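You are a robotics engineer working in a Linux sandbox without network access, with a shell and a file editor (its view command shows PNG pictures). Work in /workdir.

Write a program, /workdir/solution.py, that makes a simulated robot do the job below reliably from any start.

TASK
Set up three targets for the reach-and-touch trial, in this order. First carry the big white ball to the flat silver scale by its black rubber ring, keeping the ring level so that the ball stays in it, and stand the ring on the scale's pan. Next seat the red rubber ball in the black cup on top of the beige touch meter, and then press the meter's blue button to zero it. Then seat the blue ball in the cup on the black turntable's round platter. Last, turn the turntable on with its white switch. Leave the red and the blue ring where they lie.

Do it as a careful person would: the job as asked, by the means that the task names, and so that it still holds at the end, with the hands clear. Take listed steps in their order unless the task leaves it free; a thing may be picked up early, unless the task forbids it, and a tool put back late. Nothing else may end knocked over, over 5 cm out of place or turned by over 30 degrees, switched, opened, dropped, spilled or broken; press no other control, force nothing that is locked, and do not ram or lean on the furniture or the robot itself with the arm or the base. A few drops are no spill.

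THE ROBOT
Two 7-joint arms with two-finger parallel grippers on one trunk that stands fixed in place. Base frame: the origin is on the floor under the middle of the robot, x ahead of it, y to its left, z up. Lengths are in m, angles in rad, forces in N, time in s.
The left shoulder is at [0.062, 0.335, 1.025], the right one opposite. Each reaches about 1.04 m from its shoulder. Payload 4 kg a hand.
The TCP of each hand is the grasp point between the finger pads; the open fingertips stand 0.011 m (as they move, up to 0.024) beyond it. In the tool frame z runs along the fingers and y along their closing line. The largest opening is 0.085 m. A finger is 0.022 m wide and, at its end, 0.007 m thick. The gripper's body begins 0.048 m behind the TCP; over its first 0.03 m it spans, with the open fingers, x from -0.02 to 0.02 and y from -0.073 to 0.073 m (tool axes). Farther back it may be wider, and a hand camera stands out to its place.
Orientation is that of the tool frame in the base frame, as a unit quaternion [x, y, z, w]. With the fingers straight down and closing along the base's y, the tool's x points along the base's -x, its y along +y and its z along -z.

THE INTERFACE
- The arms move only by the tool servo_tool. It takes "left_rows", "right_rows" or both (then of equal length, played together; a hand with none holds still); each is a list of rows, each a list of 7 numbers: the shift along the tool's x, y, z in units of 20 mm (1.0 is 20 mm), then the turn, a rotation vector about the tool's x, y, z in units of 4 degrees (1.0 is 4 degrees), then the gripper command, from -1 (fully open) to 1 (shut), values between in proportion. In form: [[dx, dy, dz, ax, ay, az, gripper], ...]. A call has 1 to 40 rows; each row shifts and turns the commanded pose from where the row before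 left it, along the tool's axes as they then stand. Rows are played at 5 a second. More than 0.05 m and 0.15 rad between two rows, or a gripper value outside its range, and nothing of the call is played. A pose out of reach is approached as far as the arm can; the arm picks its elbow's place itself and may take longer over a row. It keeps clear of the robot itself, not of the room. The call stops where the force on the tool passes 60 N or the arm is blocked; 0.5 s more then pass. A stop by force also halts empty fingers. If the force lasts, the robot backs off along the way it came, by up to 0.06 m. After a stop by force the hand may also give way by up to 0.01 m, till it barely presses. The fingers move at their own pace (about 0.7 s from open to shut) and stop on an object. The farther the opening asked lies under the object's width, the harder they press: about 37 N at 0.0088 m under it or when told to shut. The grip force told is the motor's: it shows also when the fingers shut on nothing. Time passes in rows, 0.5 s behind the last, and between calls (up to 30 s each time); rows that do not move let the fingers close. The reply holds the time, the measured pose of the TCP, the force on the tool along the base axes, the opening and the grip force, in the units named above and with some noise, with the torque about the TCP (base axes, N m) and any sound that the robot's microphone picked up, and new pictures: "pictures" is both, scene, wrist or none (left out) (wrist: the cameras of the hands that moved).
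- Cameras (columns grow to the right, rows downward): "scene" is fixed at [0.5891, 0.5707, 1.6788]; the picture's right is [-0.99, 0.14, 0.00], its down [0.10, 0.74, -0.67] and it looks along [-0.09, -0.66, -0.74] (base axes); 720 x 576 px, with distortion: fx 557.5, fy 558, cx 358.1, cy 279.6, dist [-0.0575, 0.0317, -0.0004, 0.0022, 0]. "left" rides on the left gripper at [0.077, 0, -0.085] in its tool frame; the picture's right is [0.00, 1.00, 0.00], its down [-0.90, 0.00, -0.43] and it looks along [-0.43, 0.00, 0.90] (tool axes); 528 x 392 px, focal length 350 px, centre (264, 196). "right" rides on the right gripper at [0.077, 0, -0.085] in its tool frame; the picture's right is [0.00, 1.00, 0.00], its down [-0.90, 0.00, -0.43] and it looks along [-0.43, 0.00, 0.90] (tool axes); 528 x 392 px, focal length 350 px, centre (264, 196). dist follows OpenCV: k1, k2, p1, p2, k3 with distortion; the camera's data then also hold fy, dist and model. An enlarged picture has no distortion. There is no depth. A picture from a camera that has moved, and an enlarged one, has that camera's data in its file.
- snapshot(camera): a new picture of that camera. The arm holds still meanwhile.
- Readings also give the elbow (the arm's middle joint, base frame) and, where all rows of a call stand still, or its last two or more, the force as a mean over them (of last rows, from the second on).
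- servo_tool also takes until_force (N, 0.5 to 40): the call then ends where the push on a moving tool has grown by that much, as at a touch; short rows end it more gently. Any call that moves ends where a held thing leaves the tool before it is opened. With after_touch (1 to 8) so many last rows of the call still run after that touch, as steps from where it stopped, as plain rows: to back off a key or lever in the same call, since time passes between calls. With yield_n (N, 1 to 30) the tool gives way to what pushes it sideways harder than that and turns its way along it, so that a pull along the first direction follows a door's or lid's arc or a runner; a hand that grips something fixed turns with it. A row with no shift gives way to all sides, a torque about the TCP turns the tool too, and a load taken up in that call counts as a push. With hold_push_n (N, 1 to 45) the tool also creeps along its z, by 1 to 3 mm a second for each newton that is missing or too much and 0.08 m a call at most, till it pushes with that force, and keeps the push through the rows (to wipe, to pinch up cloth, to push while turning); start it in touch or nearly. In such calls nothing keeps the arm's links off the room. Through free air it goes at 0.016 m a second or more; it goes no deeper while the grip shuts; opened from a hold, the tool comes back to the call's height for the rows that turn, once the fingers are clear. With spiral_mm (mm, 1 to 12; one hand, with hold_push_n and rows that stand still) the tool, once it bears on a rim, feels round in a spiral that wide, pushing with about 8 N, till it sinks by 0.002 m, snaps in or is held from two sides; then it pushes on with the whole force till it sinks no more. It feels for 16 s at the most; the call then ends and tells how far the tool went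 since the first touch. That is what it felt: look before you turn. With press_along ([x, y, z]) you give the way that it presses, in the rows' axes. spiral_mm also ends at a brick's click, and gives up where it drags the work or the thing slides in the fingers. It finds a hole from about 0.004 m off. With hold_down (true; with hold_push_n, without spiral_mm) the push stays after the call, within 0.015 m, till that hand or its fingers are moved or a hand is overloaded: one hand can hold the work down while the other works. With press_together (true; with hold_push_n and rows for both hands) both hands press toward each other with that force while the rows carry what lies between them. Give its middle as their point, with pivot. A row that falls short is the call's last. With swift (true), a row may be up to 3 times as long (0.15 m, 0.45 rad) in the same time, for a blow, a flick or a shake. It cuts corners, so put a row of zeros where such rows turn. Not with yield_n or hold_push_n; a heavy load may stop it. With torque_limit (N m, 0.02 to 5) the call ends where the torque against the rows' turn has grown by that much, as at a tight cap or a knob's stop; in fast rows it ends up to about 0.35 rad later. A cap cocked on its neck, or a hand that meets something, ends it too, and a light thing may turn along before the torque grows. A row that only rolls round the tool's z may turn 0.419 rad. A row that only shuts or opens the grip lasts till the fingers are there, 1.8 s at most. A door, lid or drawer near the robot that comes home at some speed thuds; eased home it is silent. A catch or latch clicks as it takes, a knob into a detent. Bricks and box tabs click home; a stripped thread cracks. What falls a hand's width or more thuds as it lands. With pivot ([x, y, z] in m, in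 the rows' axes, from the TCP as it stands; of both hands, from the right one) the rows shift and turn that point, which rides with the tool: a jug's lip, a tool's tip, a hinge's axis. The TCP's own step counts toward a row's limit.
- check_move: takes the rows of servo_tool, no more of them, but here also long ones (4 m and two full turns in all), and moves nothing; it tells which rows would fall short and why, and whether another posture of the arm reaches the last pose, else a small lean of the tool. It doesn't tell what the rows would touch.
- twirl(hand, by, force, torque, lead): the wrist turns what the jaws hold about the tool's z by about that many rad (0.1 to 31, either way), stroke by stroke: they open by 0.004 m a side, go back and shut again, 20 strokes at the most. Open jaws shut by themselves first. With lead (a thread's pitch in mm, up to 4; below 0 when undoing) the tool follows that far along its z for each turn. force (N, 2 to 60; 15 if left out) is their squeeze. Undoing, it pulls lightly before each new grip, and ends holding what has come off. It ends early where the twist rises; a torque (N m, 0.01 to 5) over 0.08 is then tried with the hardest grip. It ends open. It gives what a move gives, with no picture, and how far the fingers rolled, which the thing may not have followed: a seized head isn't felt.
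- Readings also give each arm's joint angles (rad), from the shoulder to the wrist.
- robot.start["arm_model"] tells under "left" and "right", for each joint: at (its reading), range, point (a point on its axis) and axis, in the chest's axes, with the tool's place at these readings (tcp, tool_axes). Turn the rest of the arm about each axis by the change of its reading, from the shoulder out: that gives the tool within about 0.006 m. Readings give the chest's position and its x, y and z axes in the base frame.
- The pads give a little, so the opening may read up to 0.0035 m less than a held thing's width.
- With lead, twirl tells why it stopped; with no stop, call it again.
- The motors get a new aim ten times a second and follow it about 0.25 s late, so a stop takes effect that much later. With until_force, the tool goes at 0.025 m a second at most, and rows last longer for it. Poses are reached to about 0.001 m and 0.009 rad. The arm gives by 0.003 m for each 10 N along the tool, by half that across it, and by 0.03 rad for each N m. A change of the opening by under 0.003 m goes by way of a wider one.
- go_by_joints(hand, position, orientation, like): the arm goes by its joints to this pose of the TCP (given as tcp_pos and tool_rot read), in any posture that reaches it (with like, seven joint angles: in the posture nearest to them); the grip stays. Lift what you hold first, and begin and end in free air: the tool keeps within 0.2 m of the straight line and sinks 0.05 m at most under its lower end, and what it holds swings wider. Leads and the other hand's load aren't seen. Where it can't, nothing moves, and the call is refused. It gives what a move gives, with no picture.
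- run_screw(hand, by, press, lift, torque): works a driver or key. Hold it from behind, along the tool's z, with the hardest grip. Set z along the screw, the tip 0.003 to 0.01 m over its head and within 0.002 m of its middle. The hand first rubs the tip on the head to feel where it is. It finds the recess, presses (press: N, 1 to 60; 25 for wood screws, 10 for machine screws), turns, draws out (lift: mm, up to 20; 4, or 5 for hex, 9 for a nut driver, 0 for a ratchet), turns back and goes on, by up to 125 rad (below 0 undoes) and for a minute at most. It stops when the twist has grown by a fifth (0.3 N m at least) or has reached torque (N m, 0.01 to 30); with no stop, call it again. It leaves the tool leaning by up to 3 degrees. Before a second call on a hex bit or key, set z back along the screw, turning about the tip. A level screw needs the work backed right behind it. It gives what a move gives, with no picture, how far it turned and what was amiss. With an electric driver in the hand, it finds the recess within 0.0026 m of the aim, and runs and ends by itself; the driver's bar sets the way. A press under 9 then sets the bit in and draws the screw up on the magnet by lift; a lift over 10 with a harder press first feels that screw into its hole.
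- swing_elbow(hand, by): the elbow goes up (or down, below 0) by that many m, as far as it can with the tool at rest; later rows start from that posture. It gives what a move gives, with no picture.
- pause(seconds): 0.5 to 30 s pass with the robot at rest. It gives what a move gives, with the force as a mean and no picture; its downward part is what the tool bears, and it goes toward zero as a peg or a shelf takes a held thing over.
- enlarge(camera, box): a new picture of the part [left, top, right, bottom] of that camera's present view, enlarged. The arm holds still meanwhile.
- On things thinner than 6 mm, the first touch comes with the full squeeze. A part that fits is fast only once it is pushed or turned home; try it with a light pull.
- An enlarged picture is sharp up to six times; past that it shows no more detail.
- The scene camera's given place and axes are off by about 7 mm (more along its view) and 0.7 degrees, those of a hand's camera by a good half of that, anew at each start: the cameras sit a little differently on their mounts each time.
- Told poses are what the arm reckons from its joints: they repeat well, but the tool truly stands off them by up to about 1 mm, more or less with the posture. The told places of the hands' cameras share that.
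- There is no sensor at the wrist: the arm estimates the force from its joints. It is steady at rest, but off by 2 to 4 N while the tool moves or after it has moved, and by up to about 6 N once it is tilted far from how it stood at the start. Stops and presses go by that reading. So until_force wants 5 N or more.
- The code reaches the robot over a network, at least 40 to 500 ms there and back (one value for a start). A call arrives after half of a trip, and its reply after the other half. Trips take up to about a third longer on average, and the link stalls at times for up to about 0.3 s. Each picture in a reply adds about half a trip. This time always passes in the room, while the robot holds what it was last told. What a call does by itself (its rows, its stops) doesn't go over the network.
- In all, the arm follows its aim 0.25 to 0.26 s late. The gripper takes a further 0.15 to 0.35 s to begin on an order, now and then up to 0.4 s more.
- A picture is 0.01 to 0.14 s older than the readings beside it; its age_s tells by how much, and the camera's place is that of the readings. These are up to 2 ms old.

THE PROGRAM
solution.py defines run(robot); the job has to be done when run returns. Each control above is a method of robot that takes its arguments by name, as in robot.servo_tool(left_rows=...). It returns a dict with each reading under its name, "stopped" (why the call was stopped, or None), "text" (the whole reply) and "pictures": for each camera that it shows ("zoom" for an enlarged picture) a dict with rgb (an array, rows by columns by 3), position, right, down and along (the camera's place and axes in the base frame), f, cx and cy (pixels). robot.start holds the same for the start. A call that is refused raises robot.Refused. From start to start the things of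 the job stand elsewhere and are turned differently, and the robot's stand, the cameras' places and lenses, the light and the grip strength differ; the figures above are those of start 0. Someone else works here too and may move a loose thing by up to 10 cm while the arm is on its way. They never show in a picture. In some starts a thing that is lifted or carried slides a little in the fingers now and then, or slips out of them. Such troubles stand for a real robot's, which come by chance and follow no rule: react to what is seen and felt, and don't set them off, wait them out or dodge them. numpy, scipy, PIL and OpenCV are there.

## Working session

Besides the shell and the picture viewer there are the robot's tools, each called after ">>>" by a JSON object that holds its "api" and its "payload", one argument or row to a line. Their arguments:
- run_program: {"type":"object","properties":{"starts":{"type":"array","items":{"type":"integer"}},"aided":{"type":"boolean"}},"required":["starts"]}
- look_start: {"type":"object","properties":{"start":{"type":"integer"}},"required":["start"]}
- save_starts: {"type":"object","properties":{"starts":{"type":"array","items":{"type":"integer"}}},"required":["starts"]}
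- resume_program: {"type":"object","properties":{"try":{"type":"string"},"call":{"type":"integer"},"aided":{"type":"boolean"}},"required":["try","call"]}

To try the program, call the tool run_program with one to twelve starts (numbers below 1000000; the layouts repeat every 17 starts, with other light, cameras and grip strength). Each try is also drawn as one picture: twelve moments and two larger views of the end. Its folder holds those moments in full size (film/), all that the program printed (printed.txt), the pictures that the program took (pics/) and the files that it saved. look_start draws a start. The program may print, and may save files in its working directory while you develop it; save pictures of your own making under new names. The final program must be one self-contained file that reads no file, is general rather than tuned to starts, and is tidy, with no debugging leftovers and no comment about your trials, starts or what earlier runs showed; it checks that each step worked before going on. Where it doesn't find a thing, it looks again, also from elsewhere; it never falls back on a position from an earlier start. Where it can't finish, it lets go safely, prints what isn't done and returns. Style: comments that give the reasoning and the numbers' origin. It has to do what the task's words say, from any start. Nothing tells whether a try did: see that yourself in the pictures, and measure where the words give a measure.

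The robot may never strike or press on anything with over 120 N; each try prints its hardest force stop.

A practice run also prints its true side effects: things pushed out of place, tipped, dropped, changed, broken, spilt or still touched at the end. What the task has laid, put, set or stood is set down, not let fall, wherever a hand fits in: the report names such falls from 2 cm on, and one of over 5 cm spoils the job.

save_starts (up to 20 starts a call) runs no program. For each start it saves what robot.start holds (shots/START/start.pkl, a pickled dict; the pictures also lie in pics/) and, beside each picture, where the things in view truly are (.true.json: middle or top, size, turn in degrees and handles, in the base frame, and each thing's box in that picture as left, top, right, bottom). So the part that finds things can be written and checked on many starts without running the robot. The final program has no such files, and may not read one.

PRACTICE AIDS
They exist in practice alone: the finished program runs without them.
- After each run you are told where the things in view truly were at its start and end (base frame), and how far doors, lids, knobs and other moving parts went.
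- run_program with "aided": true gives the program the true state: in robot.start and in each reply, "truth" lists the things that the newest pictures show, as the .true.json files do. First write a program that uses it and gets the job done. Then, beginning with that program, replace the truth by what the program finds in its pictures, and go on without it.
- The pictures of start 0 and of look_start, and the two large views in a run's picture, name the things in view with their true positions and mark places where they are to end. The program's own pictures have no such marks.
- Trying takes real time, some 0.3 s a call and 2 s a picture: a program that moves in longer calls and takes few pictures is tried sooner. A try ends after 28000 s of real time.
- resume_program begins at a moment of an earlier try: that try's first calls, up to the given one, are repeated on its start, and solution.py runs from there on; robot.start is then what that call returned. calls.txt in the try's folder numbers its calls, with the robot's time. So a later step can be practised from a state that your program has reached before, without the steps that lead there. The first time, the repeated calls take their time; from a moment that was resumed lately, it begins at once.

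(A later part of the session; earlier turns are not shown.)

```bash
cd /workdir; sed -n 278,400p dev/p_job.py
```

```text
    def set_down(self, hand, pose, unsure):
        """Lowers the load until it bears, within `unsure` of the pose, and lets go."""
        hand.move(shifted(pose, (unsure + 0.008) * UP), 0.01, within=0.0015)
        # The force reading wanders, so a touch counts only where there is something to touch.
        for _ in range(4):
            touched = hand.feel(UP * (pose.position[2] - unsure - 0.004 - hand.pose.position[2]))
            if not touched or hand.pose.position[2] < pose.position[2] + unsure:
                break
        trace('DOWN', touched, hand.pose.position - pose.position)
        if not touched:
            raise Trouble(f"nothing bears the {hand.side} hand's load")
        hand.release()

    def let_go(self):
        """Puts back whatever a hand still holds, and lifts both hands clear."""
        for hand in (self.left, self.right):
            try:
                if hand.holds():
                    if apart(hand.pose.position, hand.load.home.position) > 0.005:
                        self.carry(hand, shifted(hand.load.home, 0.02 * UP))
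                    self.set_down(hand, hand.load.home, 0.008)
                elif hand.load is not None:
                    # A lost ball is looked for first where it fell.
                    name = hand.load.name
                    if name in self.known:
                        self.known[name] = at_height(hand.pose.position, self.known[name][2])
                    hand.release()
                elif hand.pose.position[2] < TABLE + 0.14:
                    hand.withdraw()
                hand.rise()
            except (Trouble, self.robot.Refused) as trouble:
                print(f"The {hand.side} hand isn't clear: {trouble}")

    # ------------------------------------------------------------------------ white ball

    def face_scale(self):
        """Posts the left camera by the scale, at another place each time."""
        self.left.travel(camera_pose(self.known["scale"].pan, 0.45, next(self.watch_yaws), 63))

    def watch_scale(self):
        """The pan as the left camera sees it now, with the white ball and its hand left out."""
        hand, view = self.right, self.left.look()
        ball = hand.load_at(hand.pose) if hand.load else [*self.known["white"], RADIUS["white"]]
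        view.hide([*hand_spheres(hand.pose), ball])
        scale = find_scale(view, self.known["meter"], self.known.pop("scale"))
        if scale is None:
            raise Trouble("the scale isn't where it was")
        self.known["scale"] = scale
        return scale.pan

    def place_on_pan(self):
        """The ring's place on the pan, and the hand's yaw there.

        The hand stays on the right, out of the left camera's sight line. The pan is 6 cm
        wider than the ring, which may stand a little aside if that gives the hand room.
        """
        places = [(abs(yaw - 55) / 3600 + 25 * abs(aside),
                   self.known["scale"].pan + aside * heading(yaw + 90), yaw)
                  for yaw in range(40, 116, 5) for aside in (-0.016, -0.008, 0, 0.008, 0.016)]
        options = [(drawback, ring_pose(foot, yaw), foot, yaw) for drawback, foot, yaw in places]
        return self.right.roomiest(options, self.blocks("white", "scale"))[2:]

    def grip_ring(self, sightings):
        """Grips the ring under the white ball, and gives how far short of its middle."""
        hand = self.right
        device, floor = self.floor_under(self.known["white"])

        def look_again():
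            return at_height(self.look_again(hand, "white", sightings), floor)

        # A ball that falls out rolls the way the fingers point. To the left, things stop it
        # within reach; ahead, it would roll away.
        foot = at_height(self.known["white"], floor)
        yaw = hand.roomiest([(abs(yaw - 90) / 360, ring_pose(foot, yaw), yaw) for yaw in RING_YAWS],
                            self.blocks("white", device))[2]
        hand.travel(hand.overhead(ring_pose(foot, yaw, 0.06)))
        hand.move(shifted(ring_pose(look_again(), yaw, 0.06), 0.07 * UP), 0.025)
        # The grip's height must be right to a millimetre, so feel for the table beside the
        # ring. Open fingers are shorter than gripping ones and touch it 2 mm lower.
        beside = ring_pose(look_again(), yaw, WITHDRAW)
        hand.move(shifted(beside, 0.004 * UP), until_force=15)
        touched = hand.feel(-0.011 * UP)
        level = touched * np.clip(hand.pose.position[2] - beside.position[2] + 0.002, -0.002, 0.002)
        trace('LEVEL', level)
        hand.move(shifted(beside, (level + 0.002) * UP))
        foot = look_again() + level * UP
        if self.ring_home is None:
            self.ring_home = foot

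        short = RING_SHORT
        for _ in range(4):
            hand.move(ring_pose(foot, yaw, short), 0.008, within=0.0007)
            held = hand.take("white", self.known["white"], RING_TRY, RING_HELD)
            trace('RING', short, hand.pose.position - ring_pose(foot, yaw, short).position, hand.reading("width"), hand.reading("grasp_force"))
            if held:
                hand.grip(RING_SQUEEZE)
                return short
            short += 0.004 if hand.reading("width") > RING_HELD[1] else -0.003
            hand.grip(OPEN)
        raise Trouble("the fingers get no hold on the ring")

    def carry_ring(self, sightings):
        """The right camera sees little but the ball, so the left one watches the scale."""
        hand = self.right
        pan = self.watch_scale()
        place = self.place_on_pan()
        short = self.grip_ring(sightings)
        for _ in range(4):
            put = ring_pose(*place, short)
            # Should the ring slip out, the ball lands in the hand's way. So the hand goes
            # slowly, and stops at a push well over the 6 N that the reading may be off.
            self.carry(hand, shifted(put, 0.02 * UP), until_force=15)
            if apart(self.watch_scale(), pan) < 0.01:
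                hand.move(shifted(put, 0.02 * UP), 0.012)
                if apart(self.watch_scale(), pan) < 0.01:
                    break
            pan, place = self.known["scale"].pan, self.place_on_pan()
        else:
            raise Trouble("the scale doesn't stay in its place")
        self.set_down(hand, put, 0.005)
        self.ring, self.ring_set_down = place[0], True
        self.known["white"] = self.ring + WHITE_ON_RING * UP
```

```bash
cd /workdir; cat dev/p_see.py; cat dev/trailer.py; ls runs 2>/dev/null | tail -5; ls
```

```text
# ---------------------------------------------------------------------------- seeing

# The left finger in its camera's picture when open, with 15 px for the mount's error.
FINGER_PIXELS = np.array([[0, 300], [80, 238], [165, 238], [165, 335], [130, 392], [0, 392]])
# How large a thing may seem, to a camera that is up to 2 cm off its told height.
SIZES = np.linspace(0.96, 1.04, 5)

Scale = namedtuple("Scale", "middle yaw pan")
Meter = namedtuple("Meter", "cup button yaw")
Turntable = namedtuple("Turntable", "platter cup switch yaw")


class View:
    """A hand camera's picture. Pixels that fingers or other things hide are NaN."""

    def __init__(self, picture, balance, mount):
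        self.focal = picture["f"]
        self.middle = np.array([picture["cx"], picture["cy"]]) - 0.5
        self.told_origin = np.array(picture["position"])
        self.told_axes = np.column_stack([picture[k] for k in ("right", "down", "along")])
        self.remount(mount)
        # A little blur against the grain; the added 4 keeps ratios of dark pixels calm.
        self.rgb = (cv2.GaussianBlur(picture["rgb"].astype("f"), (0, 0), 0.8) + 4) / balance
        fingers = np.zeros(self.rgb.shape[:2], np.uint8)
        cv2.fillPoly(fingers, [FINGER_PIXELS], 1)
        self.rgb[(fingers | fingers[:, ::-1]) > 0] = np.nan

    def remount(self, mount):
        self.origin = self.told_origin + self.told_axes @ mount[:3]
        self.axes = self.told_axes @ Rotation.from_rotvec(mount[3:]).as_matrix()

    @property
    def light(self):
        """The log of the brightness, so that differences don't depend on the exposure."""
        return np.log(self.rgb.mean(axis=2))

    @property
    def detail(self):
        """How far each pixel stands out from those round it, as print does."""
        light = self.light
        return np.abs(light - cv2.GaussianBlur(light, (0, 0), 2))

    def tint(self, colour):
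        """How far red or blue stands out: 0 for grey, 1 for the pure colour."""
        red, green, blue = np.moveaxis(self.rgb, 2, 0)
        if colour == "red":
            return 1 - np.maximum(green, blue) / red
        return 1 - (red + green) / (2 * blue)

    def pixels(self, points):
        local = (points - self.origin) @ self.axes
        return self.middle + self.focal * local[..., :2] / np.maximum(local[..., 2:], 1e-3)

    def sample(self, image, points):
        where = self.pixels(points).astype("f")
        rows = where.reshape(-1, where.shape[-2], 2)
        values = cv2.remap(image, rows, None, cv2.INTER_LINEAR, borderValue=np.nan)
        return values.reshape(where.shape[:-1])

    def grid(self, near, half, cell, z, yaw=0):
        """A square of points at height z, laid out along a thing's axes."""
        steps = np.arange(-half, half + cell / 2, cell)
        local = np.stack(np.meshgrid(steps, steps, indexing="ij"), axis=-1)
        return offset(at_height(near, z), yaw, local)

    def slid(self, point, z):
        """The point at height z that lies on the same line of sight."""
        sight = point - self.origin
        return self.origin + sight * (z - self.origin[2]) / sight[2]

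    def aim(self, z):
        """The point at height z in the middle of the picture."""
        return self.slid(self.origin + self.axes[:, 2], z)

    def hide(self, spheres):
        for *centre, radius in spheres:
            corners = self.pixels(self.outline(np.array(centre), radius, solid=True))
            cv2.fillPoly(self.rgb, [corners.astype(np.int32)], (np.nan,) * 3)

    def outline(self, centres, radius, solid, count=24):
        """Points round level discs, or round the silhouettes of balls if solid."""
        turn = np.linspace(0, 2 * np.pi, count, endpoint=False)[:, None]
        centres = centres[..., None, :]
        if not solid:
            return centres + radius * np.hstack([np.cos(turn), np.sin(turn), 0 * turn])
        sight = centres - self.origin
        distance = np.linalg.norm(sight, axis=-1, keepdims=True)
        across = np.cross(sight, self.axes[:, 0])
        across /= np.linalg.norm(across, axis=-1, keepdims=True)
        rim = across * np.cos(turn) + np.cross(sight / distance, across) * np.sin(turn)
        return centres + rim * radius / np.sqrt(np.maximum(1 - (radius / distance) ** 2, 0.1))


def mean_of_seen(values, least):
    """The mean over the last axis, or -1 where less than that share of it is seen."""
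    seen = np.isfinite(values)
    mean = np.nansum(values, axis=-1) / np.maximum(seen.sum(axis=-1), 1)
    return np.where(seen.mean(axis=-1) >= least, mean, -1)


def fit_outline(view, image, guess, radius, solid, sign, bands=(0.12, 0.07, 0.04)):
    """Fits a level disc or a ball of known radius to the edges near a guess.

    sign is 1 for a thing brighter than what lies round it, -1 for a darker one and 0 for
    either. Gives the centre and the share of the seen outline that edges bear out.
    """
    centre = np.array(guess, float)
    for band in bands:
        sizes = radius * (1 + np.linspace(-band, band, 41))
        rings = np.array([view.outline(centre, size, solid, 72) for size in sizes])
        pixel = np.linalg.norm(centre - view.origin) / view.focal
        fall = -np.gradient(view.sample(image, rings), sizes / pixel, axis=0)
        fall = sign * fall if sign else np.abs(fall)
        seen = np.flatnonzero(np.isfinite(fall).all(axis=0))
        # The grain makes steps of about 1 % a pixel; a true edge makes several.
        sharp = seen[fall[:, seen].max(axis=0) > 0.015]
        if len(sharp) < 20:
            return centre, 0.0
        rays = rings[fall[:, sharp].argmax(axis=0), sharp] - view.origin
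        rays /= np.linalg.norm(rays, axis=1, keepdims=True)

        def misses(step):
            place = centre + step
            if solid:
                away = np.cross(rays, place - view.origin)
            else:
                away = view.origin + rays * (place[2] - view.origin[2]) / rays[:, 2:] - place
            return (np.linalg.norm(away, axis=1) - radius) / pixel

        # Solving for a step from zero makes the solver set out by millimetres, not by metres.
        fit = least_squares(misses, np.zeros(3), loss="cauchy", x_scale=0.002)
        centre = centre + fit.x
    return centre, np.sum(np.abs(fit.fun) < 1.2) / len(seen)


def find_round(view, z, radius, solid, contrast, near=None, within=0.45, least=0.6, clear=0.85):
    """All discs or balls of this size at about this height, the clearest first.

    They are brighter than what lies round them by the contrast, or darker if it is below 0.
    `least` of the outline has to be in view, and `clear` of that has to show the contrast.
    """
    places = view.grid(view.aim(z) if near is None else near, within, radius / 9, z)
    light = view.light
    inside = view.sample(light, view.outline(places, 0.87 * radius, solid))
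    outside = view.sample(light, view.outline(places, 1.13 * radius, solid))
    # All directions that have the contrast count alike: a few strong ones are no circle.
    score = mean_of_seen(np.clip((inside - outside) / contrast, -1, 1), least)
    found = []
    while score.max() > clear:
        own = np.linalg.norm(places - places[score == score.max()][0], axis=-1) < radius
        guess = places[own & (score > score.max() - 0.04)].mean(axis=0)
        centre, support = fit_outline(view, light, guess, radius, solid, np.sign(contrast))
        # A ball's distance follows from its size in the picture, to within some 3 %. A disc
        # shows its side wall too, so its known height is the better guide.
        slack = 0.015 + (0.04 if solid else 0.09) * (view.origin[2] - z)
        if support > 0.45 and abs(centre[2] - z) < slack:
            found.append(centre if solid else view.slid(centre, z))
        score[own] = -1
    return found


def find_white_ball(view, floor):
    """The bright ball that is smooth: grain makes a detail of up to 0.01, print one of 0.05."""
    for ball in find_round(view, floor + WHITE_ON_RING, RADIUS["white"], True, 0.2):
        face = np.vstack([view.outline(ball, radius, True) for radius in (0.01, 0.02, 0.03)])
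        if mean_of_seen(view.sample(view.detail, face), 0.3) < 0.02:
            return ball
    return None


def find_rings(view, floor, near, ball):
    """The ring that the white ball has left: under the ball if that lies on its rim.

    There a third of the ring shows, dark in the ball's shade. In the open most of it shows,
    but it shines and is only a tenth darker than the table.
    """
    view.hide([[*ball, RADIUS["white"] + 0.003]])
    search = (-0.15, ball, 0.04, 0.33) if on_rim(ball, floor) else (-0.07, near, 0.15, 0.7)
    return find_round(view, floor + RING_HEIGHT / 2, RING_RADIUS, False, *search)


def on_rim(ball, floor):
    """On the ring's rim, the white ball lies 12 mm higher than in its hollow."""
    return abs(ball[2] - floor - RING_HEIGHT - RADIUS["white"]) < 0.006


def patches(view, colour, z, least_tint):
    """The coloured patches of a picture, laid on height z: middle, area and girth.

    The girth is the radius of the largest circle in the patch, and the middle is that
    circle's. So a ball is told from an empty ring, even where the two touch.
    """
    cell = 0.001
    places = view.grid(view.aim(z), min(0.4, view.origin[2] - z), cell, z)
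    tint = view.sample(view.tint(colour), places)
    mask = (tint > least_tint).astype(np.uint8)
    # Glints and seams leave gaps of a few mm.
    mask = cv2.morphologyEx(mask, cv2.MORPH_CLOSE, cv2.getStructuringElement(2, (9, 9)))
    depth = cv2.distanceTransform(mask, cv2.DIST_L2, cv2.DIST_MASK_PRECISE) * cell
    count, labels, stats, _ = cv2.connectedComponentsWithStats(mask)
    for label in range(1, count):
        area = stats[label, cv2.CC_STAT_AREA] * cell ** 2
        if area > 1e-4:
            own = np.where(labels == label, depth, 0)
            yield places[own >= own.max() - cell].mean(axis=0), area, own.max()


def find_small_ball(view, colour, floor):
    """The middle of the red or blue ball. Nothing else of its colour is half as thick."""
    radius = RADIUS[colour]
    thick = [(girth, middle) for middle, _, girth in patches(view, colour, floor + radius, 0.25)
             if 0.75 * radius < girth < 2 * radius]
    if not thick:
        return None
    girth, middle = max(thick, key=lambda patch: patch[0])
    if girth > 1.15 * radius:
        # The patch is as wide as the ring round the ball, so its middle is that of the ring.
        middle = at_height(view.slid(middle, floor + 0.011), middle[2])
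    return middle


def find_buttons(view):
    """Blue patches that have the zero button's size; glare leaves it only a pale tint."""
    return [middle for middle, area, girth in patches(view, "blue", BUTTON_TOP, 0.14)
            if 0.6 < area / BUTTON_SIDE ** 2 < 2.2 and girth > 0.35 * BUTTON_SIDE]


def find_cups(view, rim, near=None, within=0.45):
    return find_round(view, rim, CUP_RADIUS, False, -0.2, near, within)


def find_meter(view):
    """The meter is the black cup that has a blue button at the right distance."""
    for button in find_buttons(view):
        for cup in find_cups(view, METER_RIM, button, 0.16):
            if abs(apart(cup, button) - np.linalg.norm(BUTTON_FROM_CUP)) < 0.012:
                return Meter(cup, button, bearing(button - cup) - bearing(BUTTON_FROM_CUP))
    return None


def find_switch(view, near, yaw):
    """The pivot of the white lever that stands out from the black lid near this place."""
    places = view.grid(near, 0.03, 0.0005, DECK_TOP + 0.008, yaw)
    light = view.sample(view.light, places)
    # The lever and its foot show as 24 x 14 mm; lettering, screws and glints are thinner.
    white = (light > np.nanmedian(light) + 0.35).astype(np.uint8)
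    white = cv2.morphologyEx(white, cv2.MORPH_OPEN, np.ones((13, 13), np.uint8))
    count, labels = cv2.connectedComponents(white)
    blots = [places[labels == label] for label in range(1, count)]
    middles = [blot.mean(axis=0) for blot in blots if 1e-4 < len(blot) * 0.0005 ** 2 < 6e-4]
    # While it is off, the lever leans forward, which puts the blot 4 mm before the pivot.
    pivots = [at_height(middle, DECK_TOP) + 0.004 * heading(yaw) for middle in middles]
    return min((p for p in pivots if apart(p, near) < 0.02),
               key=lambda p: apart(p, near), default=None)


def find_turntable(view):
    """A bright platter with a cup on it; the display on the lid tells where its front is."""
    yaws = np.arange(-180, 180, 0.5)
    edge = np.array([[x, y] for x in (-1, 1) for y in np.linspace(-0.9, 0.9, 10)]
                    + [[x, y] for x in (-0.5, 0, 0.5) for y in (-1, 1)])
    margin = 0.003 * np.where(np.abs(edge) == 1, edge, 0)
    # The cup takes up or hides as much as a quarter of the platter's outline.
    for platter in find_round(view, PLATTER_TOP, PLATTER_RADIUS, False, 0.2, clear=0.65):
        lid, light, score = at_height(platter, DECK_TOP), view.light, -1
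        for size in SIZES:
            inside, outside = (view.sample(light, np.array([offset(
                lid, yaw, size * DISPLAY_FROM_PLATTER + edge * DISPLAY_HALF + side * margin)
                for yaw in yaws])) for side in (-1, 1))
            score = np.maximum(score, mean_of_seen(np.clip((inside - outside) / 0.4, -1, 1), 0.7))
        if score.max() < 0.5:
            continue
        yaw = bearing(sum(heading(yaw) for yaw in yaws[score > score.max() - 0.05]))
        cups = [cup for cup in find_cups(view, PLATTER_RIM, platter, 0.06)
                if abs(apart(cup, platter) - CUP_ORBIT) < 0.008]
        if cups:
            return Turntable(platter, cups[0], offset(lid, yaw, SWITCH_FROM_PLATTER), yaw)
    return None


def score_scale(flat, cell):
    """For each cell of a level map, how well four edges frame a scale centred on it.

    Edges are the only sure sign, as the polished top shows anything from white to grey.
    """
    half = np.round(SCALE_HALF / cell).astype(int)
    length, width = 2 * half - 15                       # without the rounded corners
    steps = [np.abs(np.gradient(flat, axis=axis)) for axis in (0, 1)]
    shares = []
    for axis, side in enumerate([(width, 1), (1, length)]):
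        # The share of a side that shows an edge running the right way. The less of it is
        # seen, the nearer that share is taken to a half.
        edges = np.clip((steps[axis] - steps[1 - axis]) / 0.04, 0, 1)
        shares.append((cv2.blur(np.nan_to_num(edges), side) + 0.1)
                      / (cv2.blur(np.isfinite(edges).astype("f"), side) + 0.2))
    score = 0
    for size in SIZES:
        sides = [np.roll(shares[axis], round(way * size * SCALE_HALF[axis] / cell), axis)
                 for axis in (0, 1) for way in (-1, 1)]
        score = np.maximum(score, 0.75 * np.mean(sides, axis=0) + 0.25 * np.min(sides, axis=0))
    # Within the edges the top is smooth, and on the whole no darker than the table.
    rough, seen, level = (cv2.blur(np.nan_to_num(image).astype("f"), (width, length))
                          for image in (np.maximum(*steps) > 0.1, np.isfinite(flat), flat))
    inside = np.zeros(flat.shape, bool)
    inside[half[0]:-half[0], half[1]:-half[1]] = True
    return np.where(inside & (seen > 0.4) & (level > -0.2), score - rough, 0)


def find_scale(view, meter, before=None):
    """The scale, anywhere in the picture or near where it was before."""
    if meter is None:
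        return None
    cell, light = 0.002, view.light
    near, half = (view.aim(PAN_TOP), 0.36) if before is None else (before.middle, 0.25)
    yaws = np.arange(-90, 90, 2) if before is None else before.yaw + np.arange(-40, 41, 2)
    # The meter's top has much the same outline, so it is left out.
    meter_middle = offset(at_height(meter.cup, PAN_TOP), meter.yaw, METER_FROM_CUP)
    matches = []
    for yaw in yaws:
        places = view.grid(near, half, cell, PAN_TOP, yaw)
        score = score_scale(view.sample(light, places), cell)
        score[np.linalg.norm(places - meter_middle, axis=-1) < 0.13] = 0
        matches.append((score.max(), places[score == score.max()][0], yaw))
    score, middle, yaw = max(matches, key=lambda match: match[0])
    trace('SCALE', round(float(score), 2), middle, yaw)
    # The whole scale scores 0.75 to 0.9; partly hidden by the other hand, 0.65 or more.
    if score < (0.7 if before is None else 0.6):
        return None
    if before is None:
        # The front is the end with the sharp print of the display and the tare button. That
        # has a detail of 0.1, or half of it in glare. The maker's name at the back has up to
        # 0.04, which is also granted to an end that isn't in view.
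        front, back = (max(mean_of_seen(view.sample(view.detail, view.grid(
            offset(middle, facing, spot), 0.01, 0.001, PAN_TOP).reshape(-1, 3)), 0.8)
            for spot in SCALE_PRINT) for facing in (yaw, yaw + 180))
        lesser = min(front, back) if min(front, back) >= 0 else 0.04
        if max(front, back) < max(0.045, 1.5 * lesser):
            return None
        yaw += 180 * (back > front)
    return Scale(middle, yaw, offset(middle, yaw, PAN_FROM_SCALE))




# ---- development only
trace = print
def run(robot, _run=run):
    import sys, json, builtins, traceback
    np.set_printoptions(precision=4, suppress=True, linewidth=200)
    log = open('log.txt', 'w', buffering=1); out = sys.stdout
    class Tee:
        def write(s, t):
            log.write(t)
            if t.startswith(('Trying', 'Not done', 'The ')): out.write(t[:200] + '\n')
        def flush(s): pass
    sys.stdout = Tee()
    T = {}; N = [0]
    def note(r):
        for t in r.get('truth') or []:
            n = t['name']; c = np.array(t.get('centre', t.get('top')))
            if n not in ('white ball', 'red ball', 'blue ball', 'bench scale', 'touch probe'): continue
            if n in T and np.linalg.norm(T[n] - c) > 0.003: print('      truth', n, T[n], '->', c)
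            T[n] = c
    note(robot.start)
    class Spy:
        def __getattr__(s, name):
            f = getattr(robot, name)
            if name in ('start', 'Refused'): return f
            def call(**k):
                N[0] += 1; r = f(**k)
                h = k.get('hand') or k.get('camera') or ('left' if 'left_rows' in k else 'right')
                if 'time' in r and name != 'check_move':
                    print(f"  {N[0]} {name[:5]} {h[0]} t{r['time']} p{r[h+'_tcp_pos']} w{r[h+'_width']} g{r[h+'_grasp_force']} F{r[h+'_contact_force']} q{np.round(r[h+'_joint angles'],2).tolist()}")
                    for l in r['text'].split('\n'):
                        if not l.startswith(('time', 'left_', 'right_', 'chest', 'right joints', 'left joints')): print('     >', l[:160])
                else: print(f"  {N[0]} {name} {h}")
                note(r); return r
            return call
    try: _run(Spy())
    except Exception: traceback.print_exc(file=out); traceback.print_exc(file=log)
    sys.stdout = out
058_start156
058_start157
058_start158
058_start159
058_start160
dev
pics
runs
shots
solution.py
start0
```

```bash
cd /workdir; ls runs/058_start155 runs/058_start155/pics | head -60; sed 's/ q\[.*//' runs/058_start156/log.txt | cut -c1-170 | sed -n '/EXPDROP/,$p' | head -150
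```

```text
runs/058_start155:
calls.txt
film
film.png
log.txt
pics
printed.txt
solution.py

runs/058_start155/pics:
000_left.json
000_left.png
000_right.json
000_right.png
000_scene.json
000_scene.png
003_left.json
003_left.png
006_right.json
006_right.png
008_right.json
008_right.png
012_right.json
012_right.png
014_right.json
014_right.png
018_left.json
018_left.png
020_left.json
020_left.png
025_right.json
025_right.png
028_right.json
028_right.png
032_left.json
032_left.png
036_right.json
036_right.png
038_right.json
038_right.png
043_right.json
043_right.png
063_right.json
063_right.png
067_right.json
067_right.png
072_right.json
072_right.png
088_right.json
088_right.png
092_right.json
092_right.png
116_right.json
116_right.png
120_right.json
120_right.png
136_right.json
136_right.png
141_right.json
141_right.png
EXPDROP white 0.0 [ 0.661  -0.2895  0.9492] 90
  42 servo r t95.0 p[0.6499, -0.2753, 0.9494] w0.0773 g0.0 F[1.6, 1.2, -0.6]
      truth white ball [ 0.661 -0.266  0.987] -> [ 0.656 -0.159  0.9  ]
  43 pause r t96.7 p[0.6499, -0.2752, 0.9491] w0.0773 g0.0 F[1.0, 1.7, 0.1]
Trying to stand the white ball's ring on the scale: practice drop
  44 servo r t98.0 p[0.6499, -0.2752, 0.9491] w0.0851 g0.0 F[1.5, 2.4, -0.3]
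  45 servo r t99.7 p[0.6494, -0.3158, 0.9695] w0.0851 g0.1 F[0.7, 2.4, -0.5]
  46 servo r t101.5 p[0.6497, -0.3161, 1.09] w0.0851 g0.1 F[0.3, 1.8, -0.3]
  47 go_by l t107.3 p[0.5499, 0.4495, 1.1503] w0.0851 g0.0 F[2.5, 0.0, 1.5]
  48 go_by r t113.5 p[0.6173, -0.2783, 1.0902] w0.0851 g0.0 F[0.8, 1.3, 0.5]
  49 servo r t114.5 p[0.6164, -0.2786, 1.0715] w0.0851 g0.0 F[0.8, 1.4, 1.5]
  50 snapshot right
  51 servo r t116.1 p[0.6169, -0.2791, 1.0903] w0.0851 g0.0 F[1.4, 2.1, 0.4]
  52 go_by r t117.6 p[0.6246, -0.1682, 1.0899] w0.0851 g0.1 F[0.3, 1.7, 2.9]
  53 servo r t118.5 p[0.6242, -0.1677, 1.07] w0.0851 g0.0 F[0.0, 2.2, 0.6]
  54 snapshot right
  55 servo r t120.0 p[0.625, -0.1684, 1.0897] w0.0851 g0.0 F[1.5, 1.5, 0.7]
  56 go_by r t121.9 p[0.6148, -0.3164, 1.0905] w0.0851 g0.1 F[1.2, 2.2, 0.9]
  57 servo r t123.1 p[0.6141, -0.3157, 1.0595] w0.0851 g0.0 F[0.9, 0.7, 1.2]
  58 snapshot right
RINGS [ 0.6567 -0.1585  0.9003] [array([ 0.6561, -0.2895,  0.857 ])]
ROLLS 0.0056 [ 0.7561 -0.1689  0.85  ] -6.0000000000000036 0.09999999999999999 72
MOVE [ 0.7561 -0.1689  0.85  ] (50, -1) (1, 1)
  59 servo r t126.5 p[0.6139, -0.3163, 1.0907] w0.0851 g0.0 F[1.4, 0.4, 1.6]
  60 go_by r t128.8 p[0.6184, -0.324, 1.0902] w0.0851 g0.1 F[1.6, 3.9, 0.1]
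  61 servo r t130.7 p[0.6182, -0.3234, 0.9119] w0.0851 g0.0 F[1.2, 3.6, 1.5]
  62 servo r t132.2 p[0.6182, -0.3235, 0.9125] w0.0465 g0.1 F[1.2, 2.4, 1.2]
  63 servo r t134.8 p[0.6474, -0.3217, 0.8776] w0.0465 g0.1 F[1.6, 2.4, 1.3]
  64 servo r t136.3 p[0.6478, -0.3215, 0.8787] w0.0189 g29.7 F[3.2, 2.1, 3.0]
WALL 0.0189 29.7
CARRY z 1.00777876040448
  65 servo r t139.8 p[0.6476, -0.322, 1.0077] w0.0168 g29.9 F[0.7, 2.1, 1.1]
  66 servo r t143.8 p[0.7836, -0.1881, 1.0076] w0.0168 g29.7 F[1.1, -0.2, 0.4]
  67 servo r t147.2 p[0.7823, -0.1902, 0.8903] w0.0163 g29.9 F[0.6, 1.3, -0.2]
  68 servo r t148.1 p[0.7828, -0.1879, 0.8903] w0.0163 g29.5 F[0.6, 0.6, -0.4]
  69 servo r t151.2 p[0.7833, -0.1872, 0.8833] w0.0163 g29.8 F[0.6, 0.7, 0.7]
     > stopped in row 11 (right hand): the force on the tool changed by as much as was asked; the commanded pose now lies on the row's line, as far along as the tool g
  70 servo r t153.2 p[0.7835, -0.1875, 0.8828] w0.0163 g29.8 F[-1.2, -0.1, 0.6]
     > stopped in row 7 (right hand): the force on the tool changed by as much as was asked; the commanded pose now lies on the row's line, as far along as the tool go
  71 servo r t154.9 p[0.7836, -0.1875, 0.8831] w0.0163 g30.2 F[1.8, 1.0, 0.9]
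     > stopped in row 4 (right hand): the force on the tool changed by as much as was asked; the commanded pose now lies on the row's line, as far along as the tool go
  72 servo r t157.2 p[0.7833, -0.1867, 0.8825] w0.0163 g29.9 F[0.1, 1.9, 0.7]
     > stopped in row 8 (right hand): the force on the tool changed by as much as was asked; the commanded pose now lies on the row's line, as far along as the tool go
DOWN True [0.0002 0.0021 0.0047]
  73 servo r t158.7 p[0.7839, -0.1876, 0.8822] w0.0465 g0.1 F[0.9, 1.5, 0.2]
  74 servo r t160.4 p[0.7752, -0.2161, 0.9176] w0.0465 g0.0 F[1.9, 0.9, 0.4]
  75 servo r t162.6 p[0.7543, -0.219, 1.0888] w0.0465 g0.0 F[0.2, 1.0, 0.0]
  76 servo r t163.9 p[0.7543, -0.2185, 1.0889] w0.0851 g0.1 F[1.4, 1.3, 0.5]
  77 go_by r t168.7 p[0.6248, -0.1674, 1.0897] w0.0851 g0.0 F[0.4, 1.4, 0.2]
  78 servo r t169.7 p[0.6246, -0.1685, 1.0711] w0.0851 g0.1 F[0.8, 1.5, 1.2]
  79 snapshot right
  80 servo r t171.3 p[0.6253, -0.1681, 1.0896] w0.0851 g0.0 F[1.3, 0.6, 0.8]
  81 go_by r t174.0 p[0.7784, -0.2378, 1.0905] w0.0851 g0.0 F[1.0, 1.7, 0.1]
  82 servo r t175.2 p[0.778, -0.2384, 1.0589] w0.0851 g0.1 F[1.3, 1.6, 0.3]
  83 snapshot right
RINGS [ 0.6567 -0.1586  0.9002] [array([ 0.7604, -0.1806,  0.857 ])]
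ROLLS 0.0013 [ 0.7604 -0.1806  0.85  ] -11.975984585097557 0.10597224279097528 72
  84 servo r t176.9 p[0.7784, -0.238, 1.0907] w0.0851 g0.0 F[1.5, 1.8, 0.5]
  85 go_by r t179.9 p[0.5824, -0.1427, 1.0905] w0.0851 g0.0 F[0.7, 0.9, 0.3]
  86 snapshot right
  87 servo r t182.3 p[0.5826, -0.1427, 1.0902] w0.0283 g0.1 F[0.8, 1.1, 0.4]
  88 servo r t190.5 p[0.582, -0.1426, 0.9026] w0.0283 g0.1 F[1.9, 1.5, 2.0]
  89 servo r t192.0 p[0.596, -0.1456, 0.9032] w0.0283 g0.0 F[0.4, 1.2, 1.8]
      truth white ball [ 0.656 -0.159  0.9  ] -> [ 0.659 -0.159  0.9  ]
  90 servo r t193.8 p[0.6113, -0.1486, 0.8909] w0.0283 g0.2 F[1.0, 2.3, 0.7]
      truth white ball [ 0.659 -0.159  0.9  ] -> [ 0.669 -0.161  0.9  ]
  91 servo r t195.8 p[0.6341, -0.153, 0.8898] w0.0283 g0.0 F[1.1, -0.4, 1.3]
      truth white ball [ 0.669 -0.161  0.9  ] -> [ 0.692 -0.165  0.9  ]
  92 servo r t198.1 p[0.6415, -0.1555, 0.9119] w0.0283 g0.3 F[1.0, 0.1, -0.1]
      truth white ball [ 0.692 -0.165  0.9  ] -> [ 0.704 -0.169  0.907]
  93 servo r t199.8 p[0.6553, -0.1572, 0.9244] w0.0283 g0.4 F[-0.3, 0.5, 1.1]
      truth white ball [ 0.704 -0.169  0.907] -> [ 0.719 -0.171  0.91 ]
  94 servo r t202.9 p[0.6979, -0.168, 0.9244] w0.0283 g0.1 F[1.3, 1.4, 0.2]
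      truth white ball [ 0.719 -0.171  0.91 ] -> [ 0.761 -0.182  0.914]
  95 servo r t204.7 p[0.6847, -0.165, 0.9683] w0.0283 g0.1 F[1.0, 0.3, -0.1]
  96 servo r t206.5 p[0.6853, -0.1648, 1.0891] w0.0283 g0.1 F[1.3, 1.1, -1.5]
  97 servo r t208.3 p[0.6852, -0.1647, 1.0893] w0.0851 g0.1 F[1.1, 0.0, -0.4]
  98 go_by r t210.7 p[0.7279, -0.1875, 1.0902] w0.0851 g0.0 F[0.3, 1.8, 1.0]
  99 servo r t211.7 p[0.7284, -0.1884, 1.0722] w0.0851 g0.1 F[0.6, 1.1, 1.2]
  100 snapshot right
  101 servo r t213.2 p[0.728, -0.1875, 1.0894] w0.0851 g0.0 F[1.2, 0.3, 0.3]
  102 go_by r t214.5 p[0.6916, -0.173, 1.0907] w0.0851 g0.0 F[2.6, 0.4, 1.2]
  103 servo r t215.7 p[0.6926, -0.1717, 1.0596] w0.0851 g0.1 F[1.0, 1.2, 0.4]
  104 snapshot right
RINGS [ 0.7621 -0.1813  0.9142] []
  105 servo r t217.3 p[0.6923, -0.1706, 1.0902] w0.0851 g0.1 F[1.1, 1.0, 0.3]
  106 go_by r t218.5 p[0.7323, -0.2261, 1.0894] w0.0851 g0.1 F[1.4, 1.5, 1.3]
  107 servo r t219.5 p[0.7303, -0.2246, 1.0624] w0.0851 g0.4 F[1.1, 3.2, 2.0]
  108 snapshot right
RINGS [ 0.7621 -0.1813  0.9142] []
  109 servo r t221.0 p[0.7304, -0.2251, 1.0887] w0.0851 g0.1 F[0.2, 1.6, 2.4]
  110 go_by r t222.5 p[0.7608, -0.1645, 1.0907] w0.0851 g0.1 F[0.7, 0.4, 1.5]
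  111 servo r t223.7 p[0.761, -0.1657, 1.0594] w0.0851 g0.0 F[0.1, 0.9, 2.5]
  112 snapshot right
RINGS [ 0.7621 -0.1813  0.9142] [array([ 0.7992, -0.1745,  0.857 ])]
ROLLS 0.0399 [ 0.7992 -0.1745  0.85  ] 10.379921092711513 0.03774534687813887 72
  113 servo r t225.3 p[0.7614, -0.1659, 1.0907] w0.0851 g0.0 F[-0.1, 1.1, 0.2]
  114 go_by r t226.8 p[0.6869, -0.1956, 1.0901] w0.0851 g0.1 F[1.1, 0.7, 1.0]
  115 snapshot right
  116 servo r t228.9 p[0.6872, -0.1953, 1.0897] w0.0283 g0.0 F[0.6, 0.1, 2.2]
  117 servo r t236.7 p[0.6863, -0.1935, 0.9189] w0.0283 g0.0 F[1.1, 0.4, 1.8]
  118 servo r t238.0 p[0.6932, -0.1937, 0.9242] w0.0283 g0.0 F[1.0, 1.2, 0.6]
  119 servo r t240.9 p[0.7363, -0.1854, 0.9239] w0.0283 g0.6 F[-0.3, 0.0, 1.1]
      truth white ball [ 0.761 -0.182  0.914] -> [ 0.8   -0.174  0.903]
  120 servo r t242.6 p[0.7233, -0.1876, 0.9672] w0.0283 g0.0 F[2.6, 1.8, 1.0]
  121 servo r t244.5 p[0.7229, -0.1875, 1.0896] w0.0283 g0.1 F[0.4, 0.7, -0.3]
  122 servo r t246.2 p[0.7231, -0.1876, 1.09] w0.0851 g0.1 F[-0.1, 0.7, 0.0]
  123 go_by r t247.6 p[0.7669, -0.1814, 1.0893] w0.0851 g0.0 F[0.9, 1.1, -0.3]
  124 servo r t248.7 p[0.7661, -0.1819, 1.0734] w0.0851 g0.1 F[1.5, 0.8, 1.6]
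  125 snapshot right
  126 servo r t250.4 p[0.767, -0.1814, 1.0891] w0.0851 g0.1 F[1.2, 1.2, 1.7]
  127 go_by r t251.9 p[0.732, -0.2008, 1.0899] w0.0851 g0.1 F[0.8, 1.0, 1.3]
  128 servo r t252.9 p[0.7322, -0.2013, 1.0596] w0.0851 g0.0 F[1.3, 0.8, 1.0]
  129 snapshot right
RINGS [ 0.8008 -0.1736  0.9027] []
  130 servo r t254.6 p[0.7316, -0.2011, 1.0912] w0.0851 g0.1 F[1.4, 1.5, 0.2]
  131 go_by r t256.7 p[0.8011, -0.2007, 1.0896] w0.0851 g0.0 F[1.4, 1.0, 0.9]
  132 servo r t257.8 p[0.8016, -0.2004, 1.0605] w0.0851 g0.2 F[0.9, 1.3, 1.1]
  133 snapshot right
RINGS [ 0.8008 -0.1736  0.9027] []
  134 servo r t259.4 p[0.8009, -0.2003, 1.0896] w0.0851 g0.1 F[1.7, 2.2, 1.1]
  135 go_by r t260.7 p[0.7673, -0.1426, 1.0899] w0.0851 g0.0 F[2.3, 1.3, 1.8]
  136 servo r t261.8 p[0.7678, -0.1434, 1.0611] w0.0851 g0.1 F[0.8, 1.2, 1.2]
  137 snapshot right
RINGS [ 0.8008 -0.1736  0.9027] []
  138 servo r t263.2 p[0.7671, -0.1432, 1.0891] w0.0851 g0.0 F[1.3, 1.3, 0.9]
  139 go_by r t264.3 p[0.7684, -0.1807, 1.0903] w0.0851 g0.0 F[1.2, 0.6, 1.2]
  140 servo r t265.4 p[0.7679, -0.1807, 1.0732] w0.0851 g0.1 F[2.0, 0.4, 0.9]
  141 snapshot right
  142 servo r t267.7 p[0.7701, -0.163, 1.0124] w0.0851 g0.1 F[0.2, 0.6, 1.5]
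  143 snapshot right
CAL [ 0.801  -0.1746  0.9019] [-0.0045  0.0013 -0.0021 -0.0024 -0.0029 -0.    ] 1.4
  144 go_by l t272.6 p[0.409, 0.1931, 1.156] w0.0851 g0.1 F[-0.3, 1.8, -0.1]
  145 snapshot left
SCALE 0.89 [0.4229 0.0099 0.868 ] 0
ROOM 0.009722222222222222 [ 0.4409 -0.0099  0.8847] 90.0 1
ROOM 0.041666666666666664 [ 0.7959 -0.1937  0.8667] 75.0 1
  146 servo r t277.9 p[0.7701, -0.1632, 1.0889] w0.0851 g0.1 F[1.3, 0.9, 1.5]
  147 go_by r t285.0 p[0.7822, -0.2458, 1.09] w0.0851 g0.2 F[-0.5, 2.0, -1.2]
  148 snapshot right
CAL [ 0.8011 -0.1736  0.9021] [-0.0052  0.0014 -0.0023 -0.0018 -0.0037  0.0008] 1.6
  149 servo r t287.7 p[0.7811, -0.2449, 0.9365] w0.0851 g0.1 F[0.1, 1.3, -0.1]
  150 snapshot right
CAL [ 0.801  -0.1741  0.902 ] [-0.0045  0.0008 -0.0023 -0.0043 -0.0051  0.0023] 2.0
  151 servo r t291.7 p[0.7851, -0.2308, 0.8705] w0.0851 g0.1 F[2.9, 1.5, 0.9]
  152 servo r t294.9 p[0.7861, -0.231, 0.8648] w0.0851 g0.4 F[0.2, 3.7, 1.8]
     > stopped in row 12 (right hand): the force on the tool changed by as much as was asked; the commanded pose now lies on the row's line, as far along as the tool g
LEVEL 9.298925318767907e-05
  153 servo r t295.8 p[0.7857, -0.2314, 0.8691] w0.0851 g0.0 F[0.6, 2.0, -1.0]
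  154 snapshot right
```

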